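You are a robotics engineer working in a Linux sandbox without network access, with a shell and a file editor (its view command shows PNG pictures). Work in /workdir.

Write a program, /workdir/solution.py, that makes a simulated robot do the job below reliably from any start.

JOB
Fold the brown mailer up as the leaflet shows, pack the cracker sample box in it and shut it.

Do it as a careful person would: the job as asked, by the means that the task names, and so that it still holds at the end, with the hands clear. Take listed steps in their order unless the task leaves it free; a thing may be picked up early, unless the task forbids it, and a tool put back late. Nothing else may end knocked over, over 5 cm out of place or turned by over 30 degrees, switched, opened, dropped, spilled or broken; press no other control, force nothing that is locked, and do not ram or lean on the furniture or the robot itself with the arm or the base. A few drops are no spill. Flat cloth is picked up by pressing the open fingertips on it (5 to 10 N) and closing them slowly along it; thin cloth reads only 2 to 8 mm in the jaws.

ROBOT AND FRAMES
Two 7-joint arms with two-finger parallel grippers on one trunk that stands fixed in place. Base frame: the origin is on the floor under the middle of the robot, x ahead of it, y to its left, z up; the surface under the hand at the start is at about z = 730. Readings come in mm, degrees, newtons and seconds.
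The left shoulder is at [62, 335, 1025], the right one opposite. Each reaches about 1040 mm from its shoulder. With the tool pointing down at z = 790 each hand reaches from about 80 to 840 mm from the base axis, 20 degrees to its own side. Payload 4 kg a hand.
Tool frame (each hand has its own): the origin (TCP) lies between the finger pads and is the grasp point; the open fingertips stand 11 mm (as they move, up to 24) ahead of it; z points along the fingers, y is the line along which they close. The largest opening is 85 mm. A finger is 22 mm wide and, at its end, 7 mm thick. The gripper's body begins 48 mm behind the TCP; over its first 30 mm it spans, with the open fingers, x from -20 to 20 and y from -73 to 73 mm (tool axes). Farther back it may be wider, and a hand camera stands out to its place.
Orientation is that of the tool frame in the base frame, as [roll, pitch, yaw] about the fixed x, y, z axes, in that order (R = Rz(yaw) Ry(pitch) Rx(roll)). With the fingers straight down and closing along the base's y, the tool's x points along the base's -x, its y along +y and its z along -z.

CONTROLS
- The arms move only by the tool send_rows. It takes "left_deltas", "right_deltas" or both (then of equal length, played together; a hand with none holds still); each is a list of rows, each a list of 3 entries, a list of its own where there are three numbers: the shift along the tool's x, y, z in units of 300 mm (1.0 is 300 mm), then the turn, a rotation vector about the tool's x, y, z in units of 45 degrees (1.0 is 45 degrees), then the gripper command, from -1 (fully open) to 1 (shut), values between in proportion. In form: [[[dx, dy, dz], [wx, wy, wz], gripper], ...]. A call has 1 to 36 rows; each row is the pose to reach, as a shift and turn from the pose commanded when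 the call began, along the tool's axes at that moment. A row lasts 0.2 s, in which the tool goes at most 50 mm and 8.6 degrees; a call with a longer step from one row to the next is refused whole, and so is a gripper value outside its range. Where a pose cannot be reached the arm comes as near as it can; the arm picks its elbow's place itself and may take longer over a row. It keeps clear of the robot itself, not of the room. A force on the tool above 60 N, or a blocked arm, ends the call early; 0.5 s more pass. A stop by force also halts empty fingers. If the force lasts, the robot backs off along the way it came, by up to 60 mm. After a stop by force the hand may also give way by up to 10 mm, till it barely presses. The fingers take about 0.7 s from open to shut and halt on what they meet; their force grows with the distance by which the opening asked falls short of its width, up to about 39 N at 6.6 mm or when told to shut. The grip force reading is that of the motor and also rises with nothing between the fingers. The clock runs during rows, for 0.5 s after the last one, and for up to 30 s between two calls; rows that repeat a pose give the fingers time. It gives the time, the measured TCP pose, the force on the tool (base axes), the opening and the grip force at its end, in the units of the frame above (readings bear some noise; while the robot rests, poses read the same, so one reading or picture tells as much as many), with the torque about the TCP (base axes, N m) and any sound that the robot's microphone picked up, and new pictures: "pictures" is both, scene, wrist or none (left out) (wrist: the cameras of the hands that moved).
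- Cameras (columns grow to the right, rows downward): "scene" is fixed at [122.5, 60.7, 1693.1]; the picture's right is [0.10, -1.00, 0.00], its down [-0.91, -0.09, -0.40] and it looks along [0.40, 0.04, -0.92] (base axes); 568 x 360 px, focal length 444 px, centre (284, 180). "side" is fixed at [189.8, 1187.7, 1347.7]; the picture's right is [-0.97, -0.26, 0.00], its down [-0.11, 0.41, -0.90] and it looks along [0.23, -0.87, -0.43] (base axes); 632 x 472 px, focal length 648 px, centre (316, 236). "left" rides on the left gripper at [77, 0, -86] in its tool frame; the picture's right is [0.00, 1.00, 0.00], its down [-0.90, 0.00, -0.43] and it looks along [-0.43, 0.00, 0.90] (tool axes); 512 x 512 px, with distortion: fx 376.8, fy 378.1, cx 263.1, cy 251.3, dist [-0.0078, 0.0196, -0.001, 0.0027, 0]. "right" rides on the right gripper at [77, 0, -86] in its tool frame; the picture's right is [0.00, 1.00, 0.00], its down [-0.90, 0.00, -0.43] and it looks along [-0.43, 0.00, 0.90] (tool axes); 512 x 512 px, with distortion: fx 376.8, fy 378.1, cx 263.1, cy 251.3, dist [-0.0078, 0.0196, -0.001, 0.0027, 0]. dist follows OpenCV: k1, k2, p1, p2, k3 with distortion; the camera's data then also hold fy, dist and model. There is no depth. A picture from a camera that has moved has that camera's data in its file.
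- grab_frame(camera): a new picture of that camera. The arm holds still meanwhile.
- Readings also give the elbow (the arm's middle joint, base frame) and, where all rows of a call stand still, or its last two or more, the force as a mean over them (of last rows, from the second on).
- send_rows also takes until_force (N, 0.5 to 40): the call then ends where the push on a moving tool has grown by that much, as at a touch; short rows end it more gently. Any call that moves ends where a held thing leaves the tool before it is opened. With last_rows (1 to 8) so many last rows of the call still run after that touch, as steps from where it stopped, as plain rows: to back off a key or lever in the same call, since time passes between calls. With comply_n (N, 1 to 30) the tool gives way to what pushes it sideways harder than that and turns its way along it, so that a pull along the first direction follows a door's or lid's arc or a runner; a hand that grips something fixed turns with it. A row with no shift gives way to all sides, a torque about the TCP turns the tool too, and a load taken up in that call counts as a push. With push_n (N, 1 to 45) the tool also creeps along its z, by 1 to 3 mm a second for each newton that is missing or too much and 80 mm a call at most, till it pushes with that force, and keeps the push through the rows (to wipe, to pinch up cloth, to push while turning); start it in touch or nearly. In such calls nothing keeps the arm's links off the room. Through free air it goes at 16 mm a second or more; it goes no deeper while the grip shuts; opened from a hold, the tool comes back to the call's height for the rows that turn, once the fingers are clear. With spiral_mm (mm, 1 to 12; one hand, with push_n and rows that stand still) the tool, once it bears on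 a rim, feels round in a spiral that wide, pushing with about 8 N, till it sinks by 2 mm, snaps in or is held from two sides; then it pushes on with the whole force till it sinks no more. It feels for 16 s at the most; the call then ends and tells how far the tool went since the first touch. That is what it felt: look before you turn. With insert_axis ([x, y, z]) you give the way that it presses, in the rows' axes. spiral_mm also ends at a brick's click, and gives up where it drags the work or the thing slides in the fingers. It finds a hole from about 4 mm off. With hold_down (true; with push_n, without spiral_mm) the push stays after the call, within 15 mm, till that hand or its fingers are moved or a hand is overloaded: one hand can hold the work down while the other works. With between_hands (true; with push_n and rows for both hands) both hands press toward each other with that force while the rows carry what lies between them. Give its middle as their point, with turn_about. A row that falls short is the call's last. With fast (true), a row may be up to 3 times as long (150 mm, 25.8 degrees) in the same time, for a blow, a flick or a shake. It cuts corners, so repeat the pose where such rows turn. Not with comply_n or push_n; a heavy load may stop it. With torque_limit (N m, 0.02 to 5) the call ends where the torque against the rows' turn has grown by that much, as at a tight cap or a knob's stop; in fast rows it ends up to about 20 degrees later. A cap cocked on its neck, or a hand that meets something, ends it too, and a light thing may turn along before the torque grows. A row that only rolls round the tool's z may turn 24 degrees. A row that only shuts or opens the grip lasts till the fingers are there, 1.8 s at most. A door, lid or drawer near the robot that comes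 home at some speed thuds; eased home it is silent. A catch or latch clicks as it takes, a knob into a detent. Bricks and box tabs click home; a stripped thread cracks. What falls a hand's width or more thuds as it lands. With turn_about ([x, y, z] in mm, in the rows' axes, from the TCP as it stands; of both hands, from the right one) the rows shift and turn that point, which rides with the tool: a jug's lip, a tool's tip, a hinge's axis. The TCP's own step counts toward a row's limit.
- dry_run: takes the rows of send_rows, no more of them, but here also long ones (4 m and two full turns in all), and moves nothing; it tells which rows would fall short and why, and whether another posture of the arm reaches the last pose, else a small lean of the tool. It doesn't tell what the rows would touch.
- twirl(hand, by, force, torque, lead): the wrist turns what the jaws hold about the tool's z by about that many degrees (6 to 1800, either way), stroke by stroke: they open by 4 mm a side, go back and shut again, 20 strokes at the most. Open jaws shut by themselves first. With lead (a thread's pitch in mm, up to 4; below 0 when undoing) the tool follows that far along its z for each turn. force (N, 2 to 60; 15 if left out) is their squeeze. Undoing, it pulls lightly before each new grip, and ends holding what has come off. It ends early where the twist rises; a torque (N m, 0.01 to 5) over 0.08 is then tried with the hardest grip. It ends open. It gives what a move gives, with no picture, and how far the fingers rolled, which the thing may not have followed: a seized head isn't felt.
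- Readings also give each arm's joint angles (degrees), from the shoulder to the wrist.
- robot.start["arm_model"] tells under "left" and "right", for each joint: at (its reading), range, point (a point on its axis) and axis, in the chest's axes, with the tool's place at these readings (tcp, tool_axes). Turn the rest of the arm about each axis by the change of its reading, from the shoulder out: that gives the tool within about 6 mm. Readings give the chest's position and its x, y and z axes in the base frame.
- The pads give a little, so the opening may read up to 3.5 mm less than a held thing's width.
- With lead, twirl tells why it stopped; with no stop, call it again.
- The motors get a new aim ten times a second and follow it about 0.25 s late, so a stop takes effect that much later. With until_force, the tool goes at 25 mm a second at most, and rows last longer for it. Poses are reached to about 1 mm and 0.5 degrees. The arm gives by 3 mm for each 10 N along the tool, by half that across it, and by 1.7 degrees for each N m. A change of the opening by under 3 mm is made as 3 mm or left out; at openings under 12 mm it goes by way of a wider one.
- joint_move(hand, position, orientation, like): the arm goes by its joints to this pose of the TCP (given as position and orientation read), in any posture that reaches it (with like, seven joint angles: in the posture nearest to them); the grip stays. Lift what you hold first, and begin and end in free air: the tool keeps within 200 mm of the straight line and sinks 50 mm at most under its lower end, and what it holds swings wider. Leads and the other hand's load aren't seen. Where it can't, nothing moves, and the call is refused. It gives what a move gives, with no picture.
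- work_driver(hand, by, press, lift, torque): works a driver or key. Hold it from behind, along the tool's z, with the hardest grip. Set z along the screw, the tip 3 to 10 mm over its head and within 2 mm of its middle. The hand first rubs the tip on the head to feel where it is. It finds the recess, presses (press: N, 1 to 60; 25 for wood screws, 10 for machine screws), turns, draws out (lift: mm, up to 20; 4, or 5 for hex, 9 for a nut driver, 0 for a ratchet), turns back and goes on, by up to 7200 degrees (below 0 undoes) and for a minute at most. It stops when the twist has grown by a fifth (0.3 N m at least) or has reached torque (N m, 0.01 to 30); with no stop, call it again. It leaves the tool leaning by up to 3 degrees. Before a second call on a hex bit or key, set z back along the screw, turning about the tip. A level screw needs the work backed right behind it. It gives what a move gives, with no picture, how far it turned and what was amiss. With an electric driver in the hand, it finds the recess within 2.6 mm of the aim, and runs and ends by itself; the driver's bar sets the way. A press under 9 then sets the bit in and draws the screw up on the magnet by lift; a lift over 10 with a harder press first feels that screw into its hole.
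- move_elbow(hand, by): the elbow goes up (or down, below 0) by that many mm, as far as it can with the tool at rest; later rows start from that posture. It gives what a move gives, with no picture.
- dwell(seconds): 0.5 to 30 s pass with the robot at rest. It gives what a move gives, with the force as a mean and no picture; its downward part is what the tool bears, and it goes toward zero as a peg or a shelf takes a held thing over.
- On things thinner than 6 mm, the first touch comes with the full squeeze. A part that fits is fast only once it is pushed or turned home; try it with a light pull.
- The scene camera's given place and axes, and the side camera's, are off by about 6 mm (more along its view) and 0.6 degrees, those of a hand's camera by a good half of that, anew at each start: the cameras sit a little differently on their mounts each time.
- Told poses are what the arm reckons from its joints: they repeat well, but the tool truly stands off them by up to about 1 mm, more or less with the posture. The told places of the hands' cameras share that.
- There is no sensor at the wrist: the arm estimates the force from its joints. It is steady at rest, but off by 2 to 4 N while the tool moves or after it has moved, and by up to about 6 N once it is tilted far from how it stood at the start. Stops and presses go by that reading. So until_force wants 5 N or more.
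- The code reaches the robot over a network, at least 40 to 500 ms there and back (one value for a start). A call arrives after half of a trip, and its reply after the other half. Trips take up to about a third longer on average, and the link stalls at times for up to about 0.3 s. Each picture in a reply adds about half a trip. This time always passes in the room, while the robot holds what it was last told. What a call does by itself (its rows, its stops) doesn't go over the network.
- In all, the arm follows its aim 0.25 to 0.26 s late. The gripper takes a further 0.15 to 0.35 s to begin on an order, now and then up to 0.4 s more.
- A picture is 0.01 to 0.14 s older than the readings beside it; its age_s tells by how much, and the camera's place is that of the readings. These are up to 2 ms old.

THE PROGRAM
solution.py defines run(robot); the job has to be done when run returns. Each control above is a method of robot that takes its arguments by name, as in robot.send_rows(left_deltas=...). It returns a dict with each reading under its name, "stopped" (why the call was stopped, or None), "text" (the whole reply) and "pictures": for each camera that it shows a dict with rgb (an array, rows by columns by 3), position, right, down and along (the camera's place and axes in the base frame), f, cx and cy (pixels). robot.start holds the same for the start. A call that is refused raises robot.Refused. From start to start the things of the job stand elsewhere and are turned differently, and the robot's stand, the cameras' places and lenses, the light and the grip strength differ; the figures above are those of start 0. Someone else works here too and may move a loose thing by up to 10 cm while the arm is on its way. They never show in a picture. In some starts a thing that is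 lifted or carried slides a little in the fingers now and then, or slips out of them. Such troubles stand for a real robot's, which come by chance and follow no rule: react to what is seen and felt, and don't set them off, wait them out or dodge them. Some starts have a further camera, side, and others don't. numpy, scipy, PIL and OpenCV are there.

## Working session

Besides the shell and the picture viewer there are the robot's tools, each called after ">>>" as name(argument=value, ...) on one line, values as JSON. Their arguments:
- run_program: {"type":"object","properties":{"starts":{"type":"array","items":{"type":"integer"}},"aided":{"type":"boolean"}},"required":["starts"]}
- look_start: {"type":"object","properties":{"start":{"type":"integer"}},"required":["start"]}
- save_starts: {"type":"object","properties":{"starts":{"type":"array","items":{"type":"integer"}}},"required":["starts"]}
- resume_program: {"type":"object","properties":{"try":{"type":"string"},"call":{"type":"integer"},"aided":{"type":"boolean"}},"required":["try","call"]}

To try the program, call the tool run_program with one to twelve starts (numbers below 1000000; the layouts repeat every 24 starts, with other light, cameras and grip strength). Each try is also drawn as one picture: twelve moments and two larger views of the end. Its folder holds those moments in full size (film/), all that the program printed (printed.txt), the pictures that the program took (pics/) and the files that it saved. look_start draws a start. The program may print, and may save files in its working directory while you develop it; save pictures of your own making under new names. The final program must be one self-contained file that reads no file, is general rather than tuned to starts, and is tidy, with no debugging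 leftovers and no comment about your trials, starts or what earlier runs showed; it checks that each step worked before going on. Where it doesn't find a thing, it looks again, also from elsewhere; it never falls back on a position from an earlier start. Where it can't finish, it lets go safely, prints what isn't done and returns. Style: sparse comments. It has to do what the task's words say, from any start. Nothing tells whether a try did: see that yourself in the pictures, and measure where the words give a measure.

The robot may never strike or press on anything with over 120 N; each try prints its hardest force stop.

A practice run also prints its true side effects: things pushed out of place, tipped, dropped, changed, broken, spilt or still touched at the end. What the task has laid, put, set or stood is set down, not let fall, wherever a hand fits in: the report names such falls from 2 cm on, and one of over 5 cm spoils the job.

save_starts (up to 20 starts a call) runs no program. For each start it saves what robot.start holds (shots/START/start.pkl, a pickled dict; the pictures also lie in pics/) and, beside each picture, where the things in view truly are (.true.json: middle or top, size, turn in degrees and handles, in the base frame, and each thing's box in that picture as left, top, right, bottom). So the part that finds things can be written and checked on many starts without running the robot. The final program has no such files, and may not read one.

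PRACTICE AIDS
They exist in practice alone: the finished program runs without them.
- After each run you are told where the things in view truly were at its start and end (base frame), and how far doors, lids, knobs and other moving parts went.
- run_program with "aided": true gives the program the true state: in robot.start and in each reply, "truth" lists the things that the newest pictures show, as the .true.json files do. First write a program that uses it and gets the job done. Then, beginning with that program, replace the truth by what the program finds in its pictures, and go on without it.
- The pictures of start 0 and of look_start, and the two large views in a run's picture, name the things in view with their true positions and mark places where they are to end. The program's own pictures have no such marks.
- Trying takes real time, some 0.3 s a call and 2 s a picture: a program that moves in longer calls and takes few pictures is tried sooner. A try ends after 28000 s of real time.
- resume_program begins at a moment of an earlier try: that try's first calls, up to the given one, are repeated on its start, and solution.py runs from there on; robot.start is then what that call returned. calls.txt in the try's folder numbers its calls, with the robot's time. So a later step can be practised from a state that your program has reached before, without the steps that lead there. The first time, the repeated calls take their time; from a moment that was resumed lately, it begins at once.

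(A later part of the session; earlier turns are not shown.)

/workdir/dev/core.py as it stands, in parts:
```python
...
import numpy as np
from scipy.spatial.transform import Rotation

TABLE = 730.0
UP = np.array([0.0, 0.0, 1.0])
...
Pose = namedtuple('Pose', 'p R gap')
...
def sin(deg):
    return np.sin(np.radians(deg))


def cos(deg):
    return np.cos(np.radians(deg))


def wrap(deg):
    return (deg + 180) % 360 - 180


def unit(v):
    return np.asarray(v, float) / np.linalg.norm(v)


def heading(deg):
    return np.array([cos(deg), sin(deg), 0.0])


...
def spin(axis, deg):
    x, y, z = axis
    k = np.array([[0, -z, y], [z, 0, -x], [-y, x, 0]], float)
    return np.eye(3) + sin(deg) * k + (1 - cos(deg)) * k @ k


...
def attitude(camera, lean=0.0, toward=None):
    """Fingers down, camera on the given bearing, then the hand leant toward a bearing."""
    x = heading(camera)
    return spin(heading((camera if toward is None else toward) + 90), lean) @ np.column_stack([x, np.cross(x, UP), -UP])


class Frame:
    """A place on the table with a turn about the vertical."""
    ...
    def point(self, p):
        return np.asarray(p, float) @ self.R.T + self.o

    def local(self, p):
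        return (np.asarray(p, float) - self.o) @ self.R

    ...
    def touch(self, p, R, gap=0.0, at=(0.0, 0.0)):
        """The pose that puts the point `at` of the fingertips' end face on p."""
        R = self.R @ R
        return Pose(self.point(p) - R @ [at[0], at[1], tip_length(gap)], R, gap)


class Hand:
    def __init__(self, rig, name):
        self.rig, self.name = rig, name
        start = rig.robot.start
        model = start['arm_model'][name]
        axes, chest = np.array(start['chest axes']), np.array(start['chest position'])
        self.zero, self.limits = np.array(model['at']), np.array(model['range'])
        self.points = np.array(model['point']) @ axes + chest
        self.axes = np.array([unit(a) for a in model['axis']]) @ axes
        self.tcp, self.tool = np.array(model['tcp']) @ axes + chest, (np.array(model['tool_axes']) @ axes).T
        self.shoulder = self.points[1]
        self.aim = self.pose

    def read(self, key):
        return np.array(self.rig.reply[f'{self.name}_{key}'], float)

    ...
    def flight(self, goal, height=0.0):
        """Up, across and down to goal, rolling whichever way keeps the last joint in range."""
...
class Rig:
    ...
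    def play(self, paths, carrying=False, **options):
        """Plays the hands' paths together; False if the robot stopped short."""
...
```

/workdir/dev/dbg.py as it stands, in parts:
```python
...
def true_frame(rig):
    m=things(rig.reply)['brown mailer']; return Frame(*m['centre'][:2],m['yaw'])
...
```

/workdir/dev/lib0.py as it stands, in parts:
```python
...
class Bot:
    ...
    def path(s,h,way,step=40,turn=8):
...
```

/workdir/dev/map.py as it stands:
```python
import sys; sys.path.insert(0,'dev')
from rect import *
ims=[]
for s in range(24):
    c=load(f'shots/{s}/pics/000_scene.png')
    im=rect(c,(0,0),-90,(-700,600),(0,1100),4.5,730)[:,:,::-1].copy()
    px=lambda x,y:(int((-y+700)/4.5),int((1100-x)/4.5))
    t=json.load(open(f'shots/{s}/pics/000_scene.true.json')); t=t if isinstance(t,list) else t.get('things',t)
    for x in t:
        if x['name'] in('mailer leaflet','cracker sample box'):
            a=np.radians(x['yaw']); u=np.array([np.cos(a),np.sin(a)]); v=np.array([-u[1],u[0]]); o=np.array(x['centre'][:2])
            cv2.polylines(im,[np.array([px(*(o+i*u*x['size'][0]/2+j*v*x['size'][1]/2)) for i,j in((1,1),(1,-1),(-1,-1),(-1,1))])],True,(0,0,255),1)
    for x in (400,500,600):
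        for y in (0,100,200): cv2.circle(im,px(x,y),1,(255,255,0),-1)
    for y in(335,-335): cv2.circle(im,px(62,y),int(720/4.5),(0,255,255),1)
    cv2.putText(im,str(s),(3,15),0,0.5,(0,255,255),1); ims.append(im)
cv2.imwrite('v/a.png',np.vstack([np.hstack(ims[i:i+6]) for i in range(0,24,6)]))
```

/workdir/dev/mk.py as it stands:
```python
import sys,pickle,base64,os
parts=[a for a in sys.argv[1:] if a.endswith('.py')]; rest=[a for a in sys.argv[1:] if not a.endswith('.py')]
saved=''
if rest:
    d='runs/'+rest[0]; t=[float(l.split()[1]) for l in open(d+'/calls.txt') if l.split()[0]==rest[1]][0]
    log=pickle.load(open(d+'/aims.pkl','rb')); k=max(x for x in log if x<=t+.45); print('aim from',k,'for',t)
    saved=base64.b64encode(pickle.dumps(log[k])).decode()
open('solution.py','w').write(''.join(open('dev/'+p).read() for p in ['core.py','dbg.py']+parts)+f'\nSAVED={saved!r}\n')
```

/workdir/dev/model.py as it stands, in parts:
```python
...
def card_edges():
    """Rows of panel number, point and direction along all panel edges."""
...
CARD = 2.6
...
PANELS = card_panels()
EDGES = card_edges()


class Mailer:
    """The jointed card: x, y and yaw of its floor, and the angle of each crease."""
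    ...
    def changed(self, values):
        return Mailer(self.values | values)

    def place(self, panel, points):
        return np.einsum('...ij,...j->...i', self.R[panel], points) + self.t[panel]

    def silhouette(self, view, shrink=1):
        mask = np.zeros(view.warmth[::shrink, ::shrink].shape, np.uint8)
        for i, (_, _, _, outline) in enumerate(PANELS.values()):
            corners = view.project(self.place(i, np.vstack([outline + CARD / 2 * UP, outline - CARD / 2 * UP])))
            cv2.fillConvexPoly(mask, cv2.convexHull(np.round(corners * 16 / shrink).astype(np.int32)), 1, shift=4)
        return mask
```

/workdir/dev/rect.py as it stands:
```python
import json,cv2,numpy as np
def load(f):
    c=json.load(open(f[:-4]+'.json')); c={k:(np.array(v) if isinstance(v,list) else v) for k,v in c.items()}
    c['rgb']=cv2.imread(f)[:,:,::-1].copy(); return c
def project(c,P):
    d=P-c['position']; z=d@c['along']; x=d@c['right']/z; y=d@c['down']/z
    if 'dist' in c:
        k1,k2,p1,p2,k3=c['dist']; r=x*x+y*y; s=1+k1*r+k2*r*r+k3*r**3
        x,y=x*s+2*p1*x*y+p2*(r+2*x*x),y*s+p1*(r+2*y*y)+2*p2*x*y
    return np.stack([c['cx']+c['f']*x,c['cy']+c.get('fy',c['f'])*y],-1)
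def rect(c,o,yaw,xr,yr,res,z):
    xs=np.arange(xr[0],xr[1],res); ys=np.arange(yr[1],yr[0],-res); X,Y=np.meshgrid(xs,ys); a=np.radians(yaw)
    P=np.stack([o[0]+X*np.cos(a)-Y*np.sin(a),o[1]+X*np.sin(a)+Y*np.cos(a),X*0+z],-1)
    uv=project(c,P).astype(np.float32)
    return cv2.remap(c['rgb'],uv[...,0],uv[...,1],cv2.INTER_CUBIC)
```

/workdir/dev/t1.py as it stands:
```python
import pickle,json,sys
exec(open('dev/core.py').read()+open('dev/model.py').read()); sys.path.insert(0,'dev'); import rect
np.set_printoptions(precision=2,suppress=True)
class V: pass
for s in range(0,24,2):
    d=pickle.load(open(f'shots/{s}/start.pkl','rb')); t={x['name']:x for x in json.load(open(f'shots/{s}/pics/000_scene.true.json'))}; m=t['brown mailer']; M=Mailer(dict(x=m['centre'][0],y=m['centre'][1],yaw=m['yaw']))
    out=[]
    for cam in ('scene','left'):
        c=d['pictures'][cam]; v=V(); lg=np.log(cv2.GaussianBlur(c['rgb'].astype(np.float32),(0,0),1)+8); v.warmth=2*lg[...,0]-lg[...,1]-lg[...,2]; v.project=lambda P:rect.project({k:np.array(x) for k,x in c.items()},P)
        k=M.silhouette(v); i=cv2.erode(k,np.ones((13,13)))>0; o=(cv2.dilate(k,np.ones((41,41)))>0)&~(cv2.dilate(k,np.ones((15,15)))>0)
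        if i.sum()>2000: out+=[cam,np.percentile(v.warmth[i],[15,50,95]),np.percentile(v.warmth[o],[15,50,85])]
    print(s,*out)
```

View /workdir/start0/pics/000_scene.png

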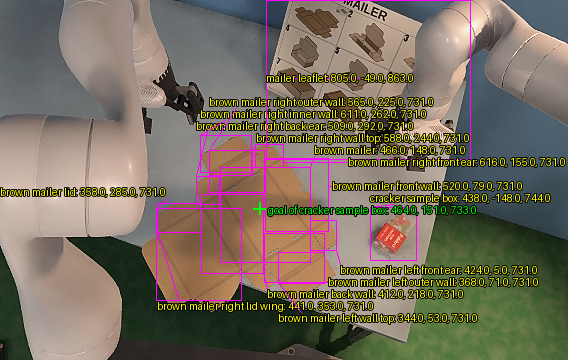

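```bash
cd /workdir && python3 dev/map.py && python3 -c "
import json,pickle
for s in range(24):
    t={x['name']:x for c in ('scene','left','right','side') if __import__('os').path.exists(f'shots/{s}/pics/000_{c}.true.json') for x in json.load(open(f'shots/{s}/pics/000_{c}.true.json'))['things']}
    d=pickle.load(open(f'shots/{s}/start.pkl','rb'))
    f=lambda n:(t[n]['centre'][:2],t[n]['yaw']) if n in t else None
    print(s,f('brown mailer'),f('cracker sample box'),f('mailer leaflet'),'side' in d['pictures'],d['left_position'],d['right_position'],[round(x) for x in d['pictures']['scene']['position']],d['chest position'],[n for n in t if 'mailer' not in n and 'cracker' not in n])
"
```

```text
0 ([466.0, 148.0], 38.0) ([438.0, -148.0], 147.0) ([805.0, -49.0], -116.0) True [536.7, 324.0, 1008.5] [531.7, -112.6, 964.8] [122, 61, 1693] [0.0, 0.1, 1024.9] []
1 ([609.0, 257.0], -125.0) ([427.0, -13.0], -50.0) None True [494.4, 364.2, 998.2] [376.6, -10.3, 1005.8] [377, 209, 1742] [-0.1, -0.1, 1024.6] []
2 ([551.0, 104.0], -44.0) ([546.0, -108.0], -24.0) None True [552.8, 297.3, 971.4] [499.9, -214.5, 967.9] [498, -214, 1704] [-0.0, -0.0, 1024.9] []
3 ([573.0, 223.0], 6.0) ([415.0, 1.0], -88.0) None True [498.1, 379.7, 975.0] [376.1, -13.8, 994.4] [337, 55, 1704] [0.2, -0.1, 1024.8] []
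4 ([621.0, 185.0], 103.0) ([360.0, -91.0], -33.0) None True [517.1, 320.1, 979.0] [531.8, -114.1, 986.4] [404, 224, 1757] [0.1, 0.1, 1024.9] []
5 ([601.0, -102.0], -83.0) ([317.0, -142.0], -154.0) ([692.0, -435.0], -154.0) True [372.7, 47.3, 1035.8] [578.6, -411.3, 972.4] [612, -111, 1785] [0.0, -0.0, 1024.9] []
6 ([328.0, 171.0], -97.0) ([387.0, -169.0], 165.0) None True [518.4, 352.0, 996.6] [445.1, -114.0, 1051.1] [139, -57, 1675] [-0.1, 0.1, 1024.8] []
7 ([592.0, 5.0], -68.0) ([527.0, -300.0], 114.0) ([746.0, -389.0], -150.0) True [520.9, 156.6, 1001.5] [459.1, -291.4, 1021.3] [384, -14, 1699] [0.2, 0.1, 1024.8] []
8 ([540.0, -65.0], -136.0) ([457.0, -320.0], -17.0) ([770.0, -451.0], -151.0) True [452.9, 80.3, 1044.4] [536.5, -388.0, 966.9] [493, 3, 1711] [-0.0, 0.1, 1024.8] []
9 ([625.0, -137.0], -56.0) ([498.0, -302.0], 136.0) ([740.0, -427.0], -153.0) True [376.1, 19.8, 1026.9] [485.7, -491.0, 1024.2] [696, 313, 2015] [0.0, -0.0, 1024.6] []
10 ([485.0, 226.0], -124.0) ([457.0, -42.0], 147.0) None True [516.5, 454.4, 979.5] [452.6, -80.6, 1044.6] [213, 59, 1656] [-0.2, -0.1, 1024.8] []
11 ([604.0, 284.0], -70.0) ([431.0, 45.0], 157.0) None True [533.7, 508.0, 969.1] [376.0, 8.8, 994.1] [308, 136, 1700] [0.0, 0.1, 1024.8] []
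12 ([626.0, 218.0], -154.0) ([539.0, -47.0], -171.0) None True [460.7, 288.8, 1035.9] [372.8, -51.3, 1046.2] [579, 419, 1673] [-0.0, -0.1, 1024.8] []
13 ([623.0, -104.0], -47.0) ([462.0, -280.0], 89.0) ([702.0, -466.0], -150.0) True [455.3, 62.9, 991.5] [485.5, -397.2, 1027.8] [670, 230, 1671] [0.1, 0.0, 1024.8] []
14 ([611.0, 295.0], -131.0) ([519.0, -44.0], 177.0) None True [466.6, 449.1, 1032.0] [455.1, -63.2, 984.4] [442, 260, 1703] [-0.1, 0.1, 1024.7] []
15 ([547.0, 81.0], -85.0) ([507.0, -204.0], -116.0) None True [514.3, 176.2, 989.2] [501.3, -210.3, 1012.9] [606, 472, 2020] [-0.0, 0.0, 1024.7] []
16 ([543.0, 148.0], -44.0) ([643.0, -156.0], -42.0) None True [479.3, 255.9, 994.6] [525.3, -138.5, 984.8] [412, -34, 1760] [0.0, -0.0, 1024.9] []
17 ([370.0, 137.0], -132.0) ([349.0, -134.0], 156.0) None True [468.9, 333.9, 1048.5] [372.3, -49.8, 1030.9] [336, 13, 2118] [-0.0, 0.2, 1024.8] []
18 ([573.0, 89.0], -156.0) ([411.0, -115.0], -116.0) ([814.0, -232.0], -129.0) True [471.8, 269.5, 1002.5] [511.0, -183.7, 1015.6] [473, 103, 1700] [-0.0, 0.0, 1024.8] []
19 ([582.0, 226.0], -148.0) ([448.0, -77.0], -21.0) None True [514.4, 346.9, 1023.3] [374.9, -27.8, 1043.4] [601, 404, 1657] [0.0, 0.1, 1024.8] []
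20 ([634.0, -165.0], -66.0) ([387.0, -286.0], -164.0) ([799.0, -446.0], -149.0) True [455.9, 59.2, 1012.5] [507.3, -469.3, 1005.5] [479, -74, 1724] [-0.1, -0.1, 1024.9] []
21 ([619.0, 154.0], -115.0) ([584.0, -157.0], 109.0) None True [576.6, 380.9, 970.3] [530.7, -117.2, 981.9] [457, 111, 1746] [-0.0, -0.0, 1024.7] []
22 ([586.0, 89.0], -131.0) ([509.0, -197.0], -123.0) None True [491.0, 233.0, 1028.1] [486.8, -241.5, 1070.5] [370, 44, 1704] [-0.1, 0.0, 1024.9] []
23 ([574.0, 232.0], -123.0) ([613.0, -67.0], -31.0) None True [503.9, 381.3, 1019.2] [372.4, -51.0, 1058.6] [268, 15, 1672] [-0.0, 0.1, 1024.8] []
```

View /workdir/v/a.png

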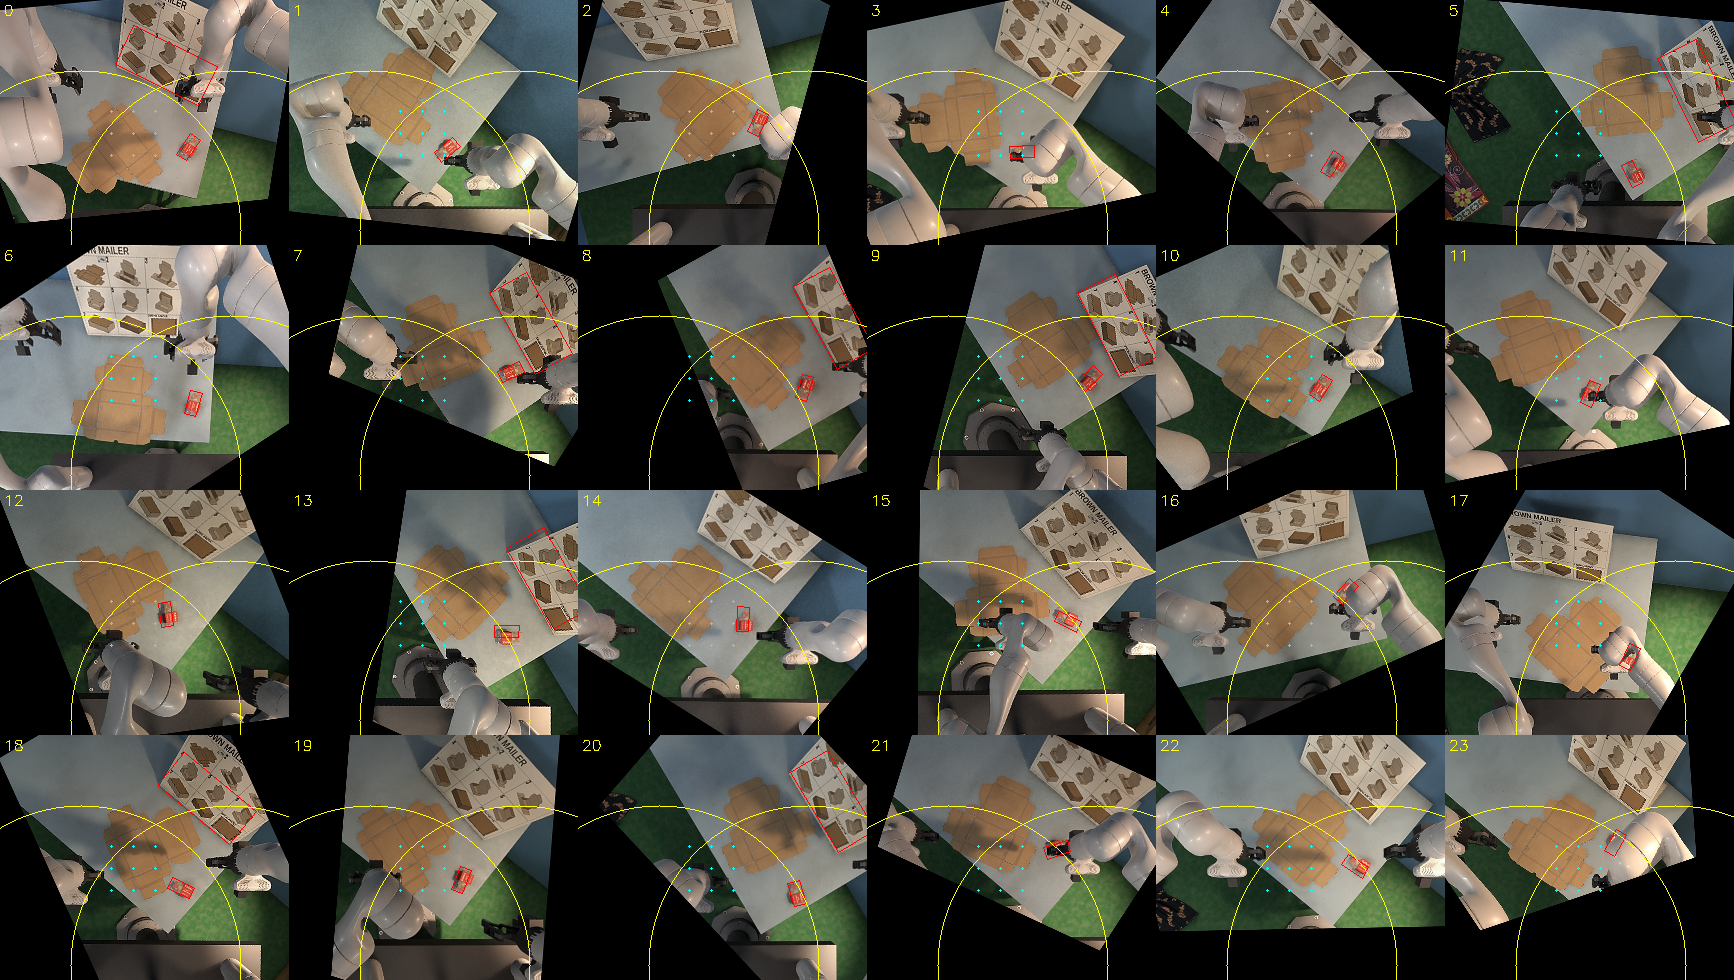

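```bash
cd /workdir && python3 -c "
import pickle,json
d=pickle.load(open('shots/2/start.pkl','rb')); print(d.keys()); print(d['arm_model']['left'])
print({json.load(open(f'shots/{s}/pics/000_scene.true.json'))['things'][0].get('foot_top_z',[0])[0] for s in range(24)})
"; grep -l dry_run runs/*/solution.py; grep -h -i -m3 "would\|fall short" runs/*/printed.txt | cut -c1-420 | sort | uniq | head -6; grep -h ">>" runs/*/printed.txt | sed 's/[0-9.-]\+/N/g' | sort | uniq -c | sort -rn | head -20; sed -i "s/000_scene.true.json'))}/000_scene.true.json'))['things']}/" dev/t1.py; python3 dev/t1.py
```

```text
dict_keys(['stopped', 'text', 'time', 'left_position', 'left_orientation', 'left_contact_force', 'left_moment', 'left_grip_width', 'left_gripper_force', 'left_joint angles', 'left_elbow', 'right_position', 'right_orientation', 'right_contact_force', 'right_moment', 'right_grip_width', 'right_gripper_force', 'right_joint angles', 'right_elbow', 'chest position', 'chest axes', 'pictures', 'arm_model'])
{'at': [-28.05, 40.54, -58.4, 81.54, 34.71, 76.86, 148.14], 'range': [[-175.0, 175.0], [-126.0, 126.0], [-175.0, 175.0], [2.0, 145.0], [-175.0, 175.0], [-117.0, 117.0], [-175.0, 175.0]], 'point': [[60.0, 330.0, -128.4], [57.5, 334.7, 0.0], [175.2, 404.7, 159.9], [293.8, 464.1, 323.3], [464.3, 352.2, 279.9], [551.9, 297.7, 256.1], [552.3, 297.5, 88.6]], 'axis': [[0.0, 0.0, -1.0], [-0.4703, 0.8825, 0.0], [0.5736, 0.3057, 0.7599], [0.3248, 0.7668, -0.5536], [0.8282, -0.5133, -0.225], [0.5271, 0.8498, 0.0014], [0.0027, -0.0001, -1.0]], 'slides': [False, False, False, False, False, False, False], 'tcp': [552.7, 297.5, -53.4], 'tool_axes': [[-1.0, -0.0008, -0.0027], [-0.0008, 1.0, -0.0001], [0.0027, -0.0001, -1.0]]}
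{730.0}
runs/008_start2/solution.py
   >> left hand out of reach, approached as far as the arm can: row 1 (row 1: the arm would meet the other arm; short by 28.0 mm and 0.0 degrees)
   >> left hand out of reach, approached as far as the arm can: row 1 (row 1: the arm would meet the other arm; short by 5.0 mm and 0.0 degrees)
   >> left hand out of reach, approached as far as the arm can: row 11 (row 11: the arm would meet the other arm; short by 18.0 mm and 9.0 degrees)
     24    >> stops so far: N
     13    >> stops so far: N, the hardest at N N
     13    >> stopped in row N (left hand): the held thing left the tool; the commanded pose is now the measured one
     12    >> right hand out of reach, approached as far as the arm can: row N (row N: joint N at its end (N is at the shoulder); short by N mm and N degrees)
      9    >> right hand out of reach, approached as far as the arm can: row N (row N: joint N, N at its end (N is at the shoulder); short by N mm and N degrees)
      8    >> right hand out of reach, approached as far as the arm can: row N (row N: the arm would meet the other arm; short by N mm and N degrees)
      7    >> left hand out of reach, approached as far as the arm can: row N (row N: joint N at its end (N is at the shoulder); short by N mm and N degrees)
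      3    >> stopped in row N (right hand): the held thing left the tool; the commanded pose is now the measured one
      3    >> left hand out of reach, approached as far as the arm can: row N (row N: the arm would meet the other arm; short by N mm and N degrees)
      3    >> left hand out of reach, approached as far as the arm can: row N (row N: joint N, N at its end (N is at the shoulder); short by N mm and N degrees)
      2    >> heard: click, click
0 scene [0.83 0.92 0.98] [-0.43  0.06  0.19] left [0.83 0.87 0.98] [-0.04  0.08  0.17]
2 scene [0.91 0.96 1.01] [-0.46  0.05  0.16] left [0.92 0.96 1.03] [0.03 0.06 0.13]
4 scene [0.59 0.79 0.88] [-0.33  0.01  0.15] left [0.59 0.71 0.79] [-0.27 -0.18 -0.11]
6 scene [0.72 0.78 0.83] [-0.29 -0.05  0.07] left [0.87 0.89 0.92] [-0.    0.02  0.07]
8 scene [0.84 0.93 0.97] [-0.3   0.03  0.17] left [0.73 0.77 0.8 ] [-0.51 -0.19 -0.01]
10 scene [0.73 0.86 0.92] [-0.5  -0.04  0.09] left [0.69 0.83 0.87] [-0.44 -0.05  0.02]
12 scene [0.9  0.93 0.99] [-0.07  0.05  0.19] left [0.84 0.87 0.92] [-0.49 -0.01  0.13]
14 scene [0.68 0.75 0.8 ] [-0.49 -0.16 -0.01] left [0.06 0.67 0.73] [-0.21 -0.17  0.  ]
16 scene [0.83 0.87 0.92] [-0.12  0.05  0.14] left [0.78 0.82 0.89] [-0.13 -0.04  0.07]
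18 scene [0.7  0.94 1.  ] [-0.19  0.1   0.23] left [0.64 0.89 0.96] [-0.21  0.02  0.16]
20 scene [0.53 0.74 0.83] [-0.26 -0.09  0.05] left [0.43 0.93 0.99] [-0.07  0.09  0.19]
22 scene [0.66 0.84 0.89] [-0.22  0.05  0.21] left [0.66 0.83 0.91] [-0.15 -0.02  0.12]
```

```bash
cd /workdir && grep -n "dry_run" -A3 runs/008_start2/solution.py | cut -c1-260; head -c 1500 runs/008_start2/printed.txt; grep -h "would meet" runs/*/printed.txt -l; cat > dev/t2.py <<'EOF'
import pickle,cv2,numpy as np
ims=[]
for s in (0,5,9,20):
    d=pickle.load(open(f'shots/{s}/start.pkl','rb')); row=[]
    for cam in ('scene','right'):
        c=d['pictures'][cam]; lg=np.log(cv2.GaussianBlur(c['rgb'].astype(np.float32),(0,0),1)+8); w=2*lg[...,0]-lg[...,1]-lg[...,2]
        for im in (c['rgb'][:,:,::-1],cv2.applyColorMap(np.clip((w+.6)/2*255,0,255).astype(np.uint8),cv2.COLORMAP_TURBO)): row.append(cv2.resize(im,(int(im.shape[1]*280/im.shape[0]),280)))
    ims.append(np.hstack(row))
W=max(i.shape[1] for i in ims)
cv2.imwrite('v/a.png',np.vstack([np.pad(i,((0,0),(0,W-i.shape[1]),(0,0))) for i in ims]))
EOF
python3 dev/t2.py
```

```text
82:            r=robot.dry_run(left_deltas=b.rows('left',b.path('left',[L(10)],step=10)),right_deltas=b.rows('right',b.path('right',[R(10)],step=10))); print({k:v for k,v in r.items() if k!='truth'})
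83-        both(L(12),R(12),step=10)
84-        short(b,M,name,'left',[0,0,24],()); short(b,M,name,'right',[0,0,24],())
85-        if name=='vert': print(b.last['text'])
{'stopped': None, 'text': 'every row is in reach', 'every row is in reach': '', 'pictures': {}}
   >> stops so far: 1
STOPPED stopped in row 11 (left hand): the arm was blocked (hand on the other arm); the commanded 
vert [-61.5   1.   -0.4] F [ 2.2 -0.9 -0.6] 
vert [61.1  0.9 -1. ] F [-0.3  0.5 -0.3] 
time: 4.9
left_position: [521.1, 61.5, 873.6]
left_orientation: [179.9, -0.2, -179.6]
left_contact_force: [-0.9, -2.2, -0.6]
left_moment: [0.38, -0.18, -0.29]
left_grip_width: 0.0
left_gripper_force: 28.5
left_joint angles: [4.2, 49.6, -49.8, 81.2, 39.0, 67.4, 120.5]
left_elbow: [376.9, 314.1, 1301.0]
right_position: [520.8, -61.1, 873.0]
right_orientation: [-180.0, 0.2, 179.7]
right_contact_force: [0.5, 0.3, -0.3]
right_moment: [-0.04, -0.03, -0.2]
right_grip_width: 0.0
right_gripper_force: 25.8
right_joint angles: [7.5, 46.7, -42.1, 81.8, 33.0, 64.1, 124.6]
right_elbow: [361.0, -297.0, 1317.0]
left joints allow a turn about the tool's z of: [70.0, -360.0]
right joints allow a turn about the tool's z of: [360.0, -70.0]
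chest position: [-0.0, -0.0, 1024.9]
chest axes: [[1.0, 0.0, 0.0], [0.0, 1.0, 0.0], [0.0, 0.0, 1.0]]
stops so far: 1
stopped in row 11 (left hand): the arm was blocked (hand on the other arm); the commanded pose is now the measured one
   >> stops so far: 1
   >> stops so far: 1
   >> stops so far: 2
STOPPED stopped in row 11 (left hand): the arm was blocked (hand on the other arm); the commanded 
vert open [-74.1   2.7  -3.4] F [-2.2 -1.1  0.4] 
vert open [74.6runs/010_start5/printed.txt
```

View /workdir/v/a.png

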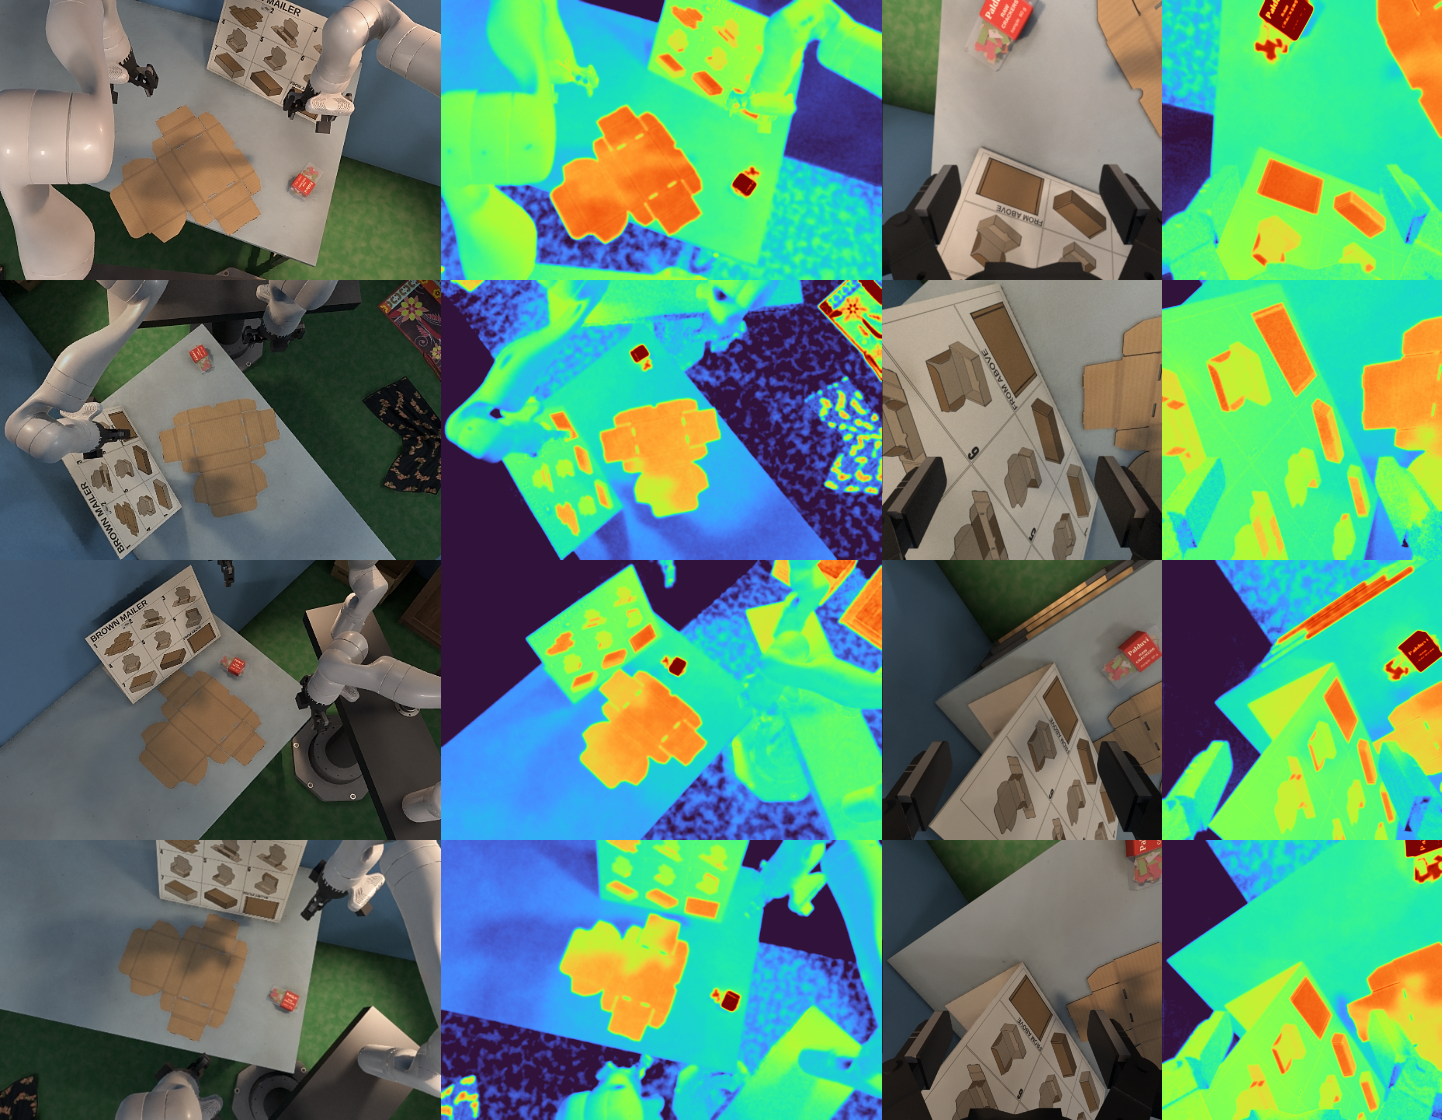

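```bash
cd /workdir && cat > dev/t3.py <<'EOF'
import sys; sys.path.insert(0,'dev')
from rect import *
ims=[]
for s,cam in ((0,'scene'),(9,'scene'),(18,'scene')):
    c=load(f'shots/{s}/pics/000_{cam}.png'); t=[x for k in ('scene','side','left','right') for x in json.load(open(f'shots/{s}/pics/000_{k}.true.json'))['things'] if x['name']=='mailer leaflet'][0]; print(t)
    a=np.radians(t['yaw']); u=np.array([np.cos(a),np.sin(a),0]); v=np.array([-u[1],u[0],0]); o=np.array([*t['centre'][:2],730])
    X,Z=np.meshgrid(np.arange(-250,250),np.arange(300,-40,-1)); P=o+X[...,None]*u+(-96+Z*96/265)[...,None]*v+Z[...,None]*[0,0,1]
    uv=project(c,P).astype(np.float32); im=cv2.remap(c['rgb'],uv[...,0],uv[...,1],cv2.INTER_CUBIC)[:,:,::-1].copy()
    cv2.rectangle(im,(40,35),(460,300),(0,0,255),1); ims.append(im)
cv2.imwrite('v/a.png',np.hstack(ims))
EOF
python3 dev/t3.py
```

```text
{'name': 'mailer leaflet', 'centre': [805.0, -49.0, 863.0], 'size': [420.0, 193.0, 265.0], 'yaw': -116.0, 'tilt': 0, 'foot_top_z': [730.0, 995.0], 'box': [266, 0, 470, 159]}
{'name': 'mailer leaflet', 'centre': [740.0, -427.0, 863.0], 'size': [420.0, 193.0, 265.0], 'yaw': -153.0, 'tilt': 0, 'foot_top_z': [730.0, 995.0], 'box': [110, 6, 285, 185]}
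{'name': 'mailer leaflet', 'centre': [814.0, -232.0, 863.0], 'size': [420.0, 193.0, 265.0], 'yaw': -129.0, 'tilt': 0, 'foot_top_z': [730.0, 995.0], 'box': [103, 0, 307, 127]}
```

View /workdir/v/a.png

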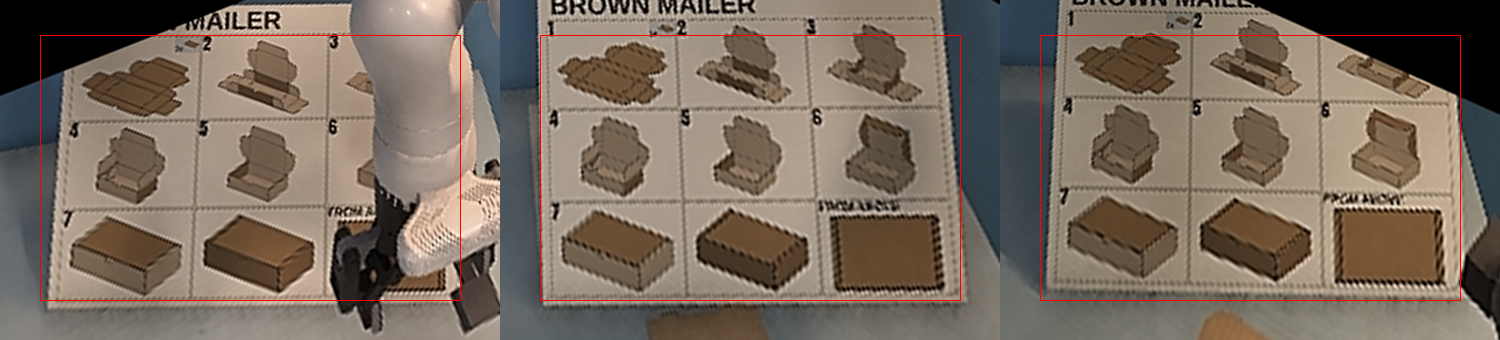

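```bash
cd /workdir && sed -i 's/Z\*96\/265/Z*191\/265/' dev/t3.py && python3 dev/t3.py >/dev/null
```

```text
(no output)
```

View /workdir/v/a.png

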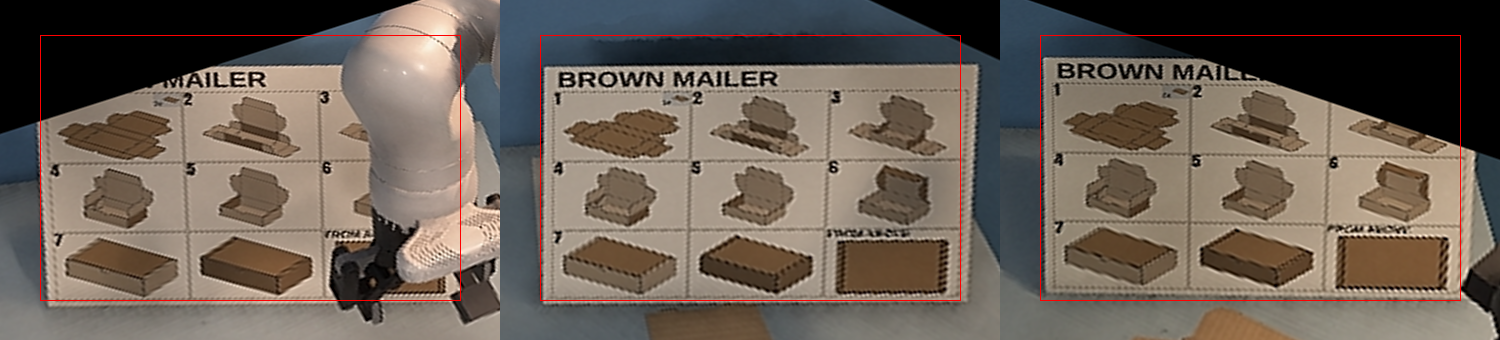

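```bash
cd /workdir && python3 - <<'EOF'
s=open('dev/model.py').read()
i=s.index('    def silhouette')
s=s[:i]+'''    def rim(self, rows=slice(None), face=0.0):
        return self.place(EDGES[rows, 0].astype(int), EDGES[rows, 1:4] + np.multiply.outer(face, CARD / 2 * UP))

    def silhouette(self, view):
        mask = np.zeros(view.warmth.shape, np.uint8)
        corners = self.place(CORNERS[:, 0].astype(int), CORNERS[:, 1:])
        pixels = np.round(view.project(corners) * 16).astype(np.int32)
        for i in range(len(PANELS)):
            cv2.fillConvexPoly(mask, cv2.convexHull(pixels[CORNERS[:, 0] == i]), 1, shift=4)
        return mask
'''
s=s.replace("EDGES = card_edges()\n","EDGES = card_edges()\nCORNERS = np.array([[i, x, y, z] for i, panel in enumerate(PANELS.values()) for x, y, _ in panel[3] for z in (0, CARD)])\n")
open('dev/model.py','w').write(s)
s=open('dev/core.py').read()
s=s.replace("from scipy.spatial","from scipy.optimize import least_squares\nfrom scipy.spatial")
open('dev/core.py','w').write(s)
EOF
cat > dev/sight.py <<'EOF'


class View:
    """A picture as log colour channels; mount corrects the camera's told place and axes."""

    def __init__(self, name, picture, mount):
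        self.name, self.mount = name, mount
        self.position = np.array(picture['position'])
        self.axes = np.array([picture[key] for key in ('right', 'down', 'along')])
        self.focal, self.centre = np.array([picture['f'], picture.get('fy', picture['f'])]), np.array([picture['cx'], picture['cy']])
        self.lens = picture.get('dist', [0.0] * 5)
        light = np.log(cv2.GaussianBlur(np.float32(picture['rgb']), (0, 0), 0.8) + 8)
        self.warmth, self.green, self.bright = (light @ np.float32(mix) for mix in ([2, -1, -1], [-1, 2, -1], [1 / 3] * 3))
        self.card = np.float32(np.interp(self.warmth, [0.25, 0.65, 1.3, 1.5], [-1, 1, 1, -1]))

    def project(self, points):
        q = ((points - self.position) @ self.axes.T - self.mount[:3]) @ cv2.Rodrigues(np.radians(self.mount[3:]))[0]
        x, y = (np.clip(q[..., k] / np.maximum(q[..., 2], 1), -20, 20) for k in (0, 1))
        k1, k2, p1, p2, k3 = self.lens
        r = np.minimum(x * x + y * y, 1.2)
        radial = 1 + r * (k1 + r * (k2 + r * k3)) + 2 * (p1 * y + p2 * x)
        return np.stack([x * radial + p2 * r, y * radial + p1 * r], -1) * self.focal + self.centre

    def at(self, channel, pixels):
        return cv2.remap(getattr(self, channel), np.float32(pixels), None, cv2.INTER_LINEAR, borderValue=np.nan)


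def ground(centre, half, cell):
    offsets = np.arange(-half, half + 1, cell)
    return np.stack(np.meshgrid(centre[0] + offsets, centre[1] + offsets, TABLE, indexing='ij'), -1)[:, :, 0]


def overhead(views, channel, grid):
    layers = np.array([view.at(channel, view.project(grid)) for view in views])
    return np.nansum(layers, 0) / np.maximum(np.isfinite(layers).sum(0), 1).astype(np.float32)


def search(views, channel, points, weights, grid, yaws):
    """The frame at which the weighted points best match the channel, and the score there."""
    cell, levels = grid[1, 0, 0] - grid[0, 0, 0], np.round(points[:, 2] / 4) * 4
    pad, n = int(np.hypot(points[:, 0], points[:, 1]).max() / cell) + 1, len(grid)
    maps = {z: np.pad(overhead(views, channel, grid + z * UP), pad) for z in set(levels)}
    best = None, -np.inf
    for yaw in yaws:
        score = np.zeros((n, n), np.float32)
        for (i, j, _), z, weight in zip(np.round(points @ spin(UP, yaw).T / cell).astype(int) + pad, levels, np.float32(weights)):
            score += weight * maps[z][i:i + n, j:j + n]
        if score.max() > best[1]:
            best = Frame(*grid.reshape(-1, 3)[score.argmax(), :2], yaw), score.max()
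    return best[0], best[1] / np.abs(weights).sum()


def search_mailer(views, mailer, grid, yaws):
    spots = [mailer.place(i, 0.4 * outline.mean(0) + 0.6 * outline) for i, (_, _, _, outline) in enumerate(PANELS.values())
             if np.ptp(outline[:, 0]) > 20]
    spots = mailer.frame.local(np.vstack(spots + [mailer.rim(slice(None, None, 12))]))
    frame, score = search(views, 'card', spots, np.ones(len(spots)), grid, yaws)
    return mailer.changed({'x': frame.o[0], 'y': frame.o[1], 'yaw': frame.yaw}), score


def viewpoint(hand, target, swing=0.0, roll=0.0):
    """A pose high above the table, on the hand's own side, whose camera looks at target."""
    R = spin(heading(-90), np.interp(target[0], [420, 700], [0, 20])) @ attitude(hand.side * (90 + swing), 12)
    along = R @ unit([-0.43, 0, 0.9])
    R = spin(along, hand.side * roll) @ R
    tips = R @ [-77, 0, 100]
    camera = target + along * (TABLE + 310 - tips[2] - target[2]) / along[2]
    return Pose(camera + R @ [-77, 0, 86], R, 85.0)
EOF
sed -i "s/self.rig, self.name = rig, name/self.rig, self.name, self.side = rig, name, 1 if name == 'left' else -1/" dev/core.py
cat > dev/s1.py <<'EOF'
def run(robot):
    rig=Rig(robot); hands=(rig.left,rig.right); mounts={k:np.zeros(6) for k in ('scene','left','right','side')}; D=[]
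    def look():
        p=rig.reply['pictures']; D.append({k:v for k,v in rig.reply.items()}); print(list(p),[h.read('joint angles').astype(int) for h in hands]); return [View(k,p[k],mounts[k]) for k in p if k!='side']
    D.append(dict(robot.start))
    rig.play({h:h.flight(Frame(340,h.side*400,0).touch([0,0,320],attitude(h.side*120,20),85),335) for h in hands}); rig.play({h:[h.aim] for h in hands},pictures='both'); V=look()
    M,sc=search_mailer(V,Mailer(dict(x=0,y=0,yaw=0)),ground((550,0),600,8),range(0,360,5)); T=true_frame(rig)
    for sw,ro in ((25,35),(-20,-50),(0,0)):
        rig.play({h:h.flight(viewpoint(h,M.frame.point([0,50,0]),sw,-ro)) for h in hands}); rig.play({h:[h.aim] for h in hands},pictures='both'); look()
    pickle.dump(D,open('survey.pkl','wb')); print('found',M.frame.o-T.o,wrap(M.frame.yaw-T.yaw),sc)
EOF
python3 dev/mk.py model.py sight.py s1.py
```

```text
(no output)
```

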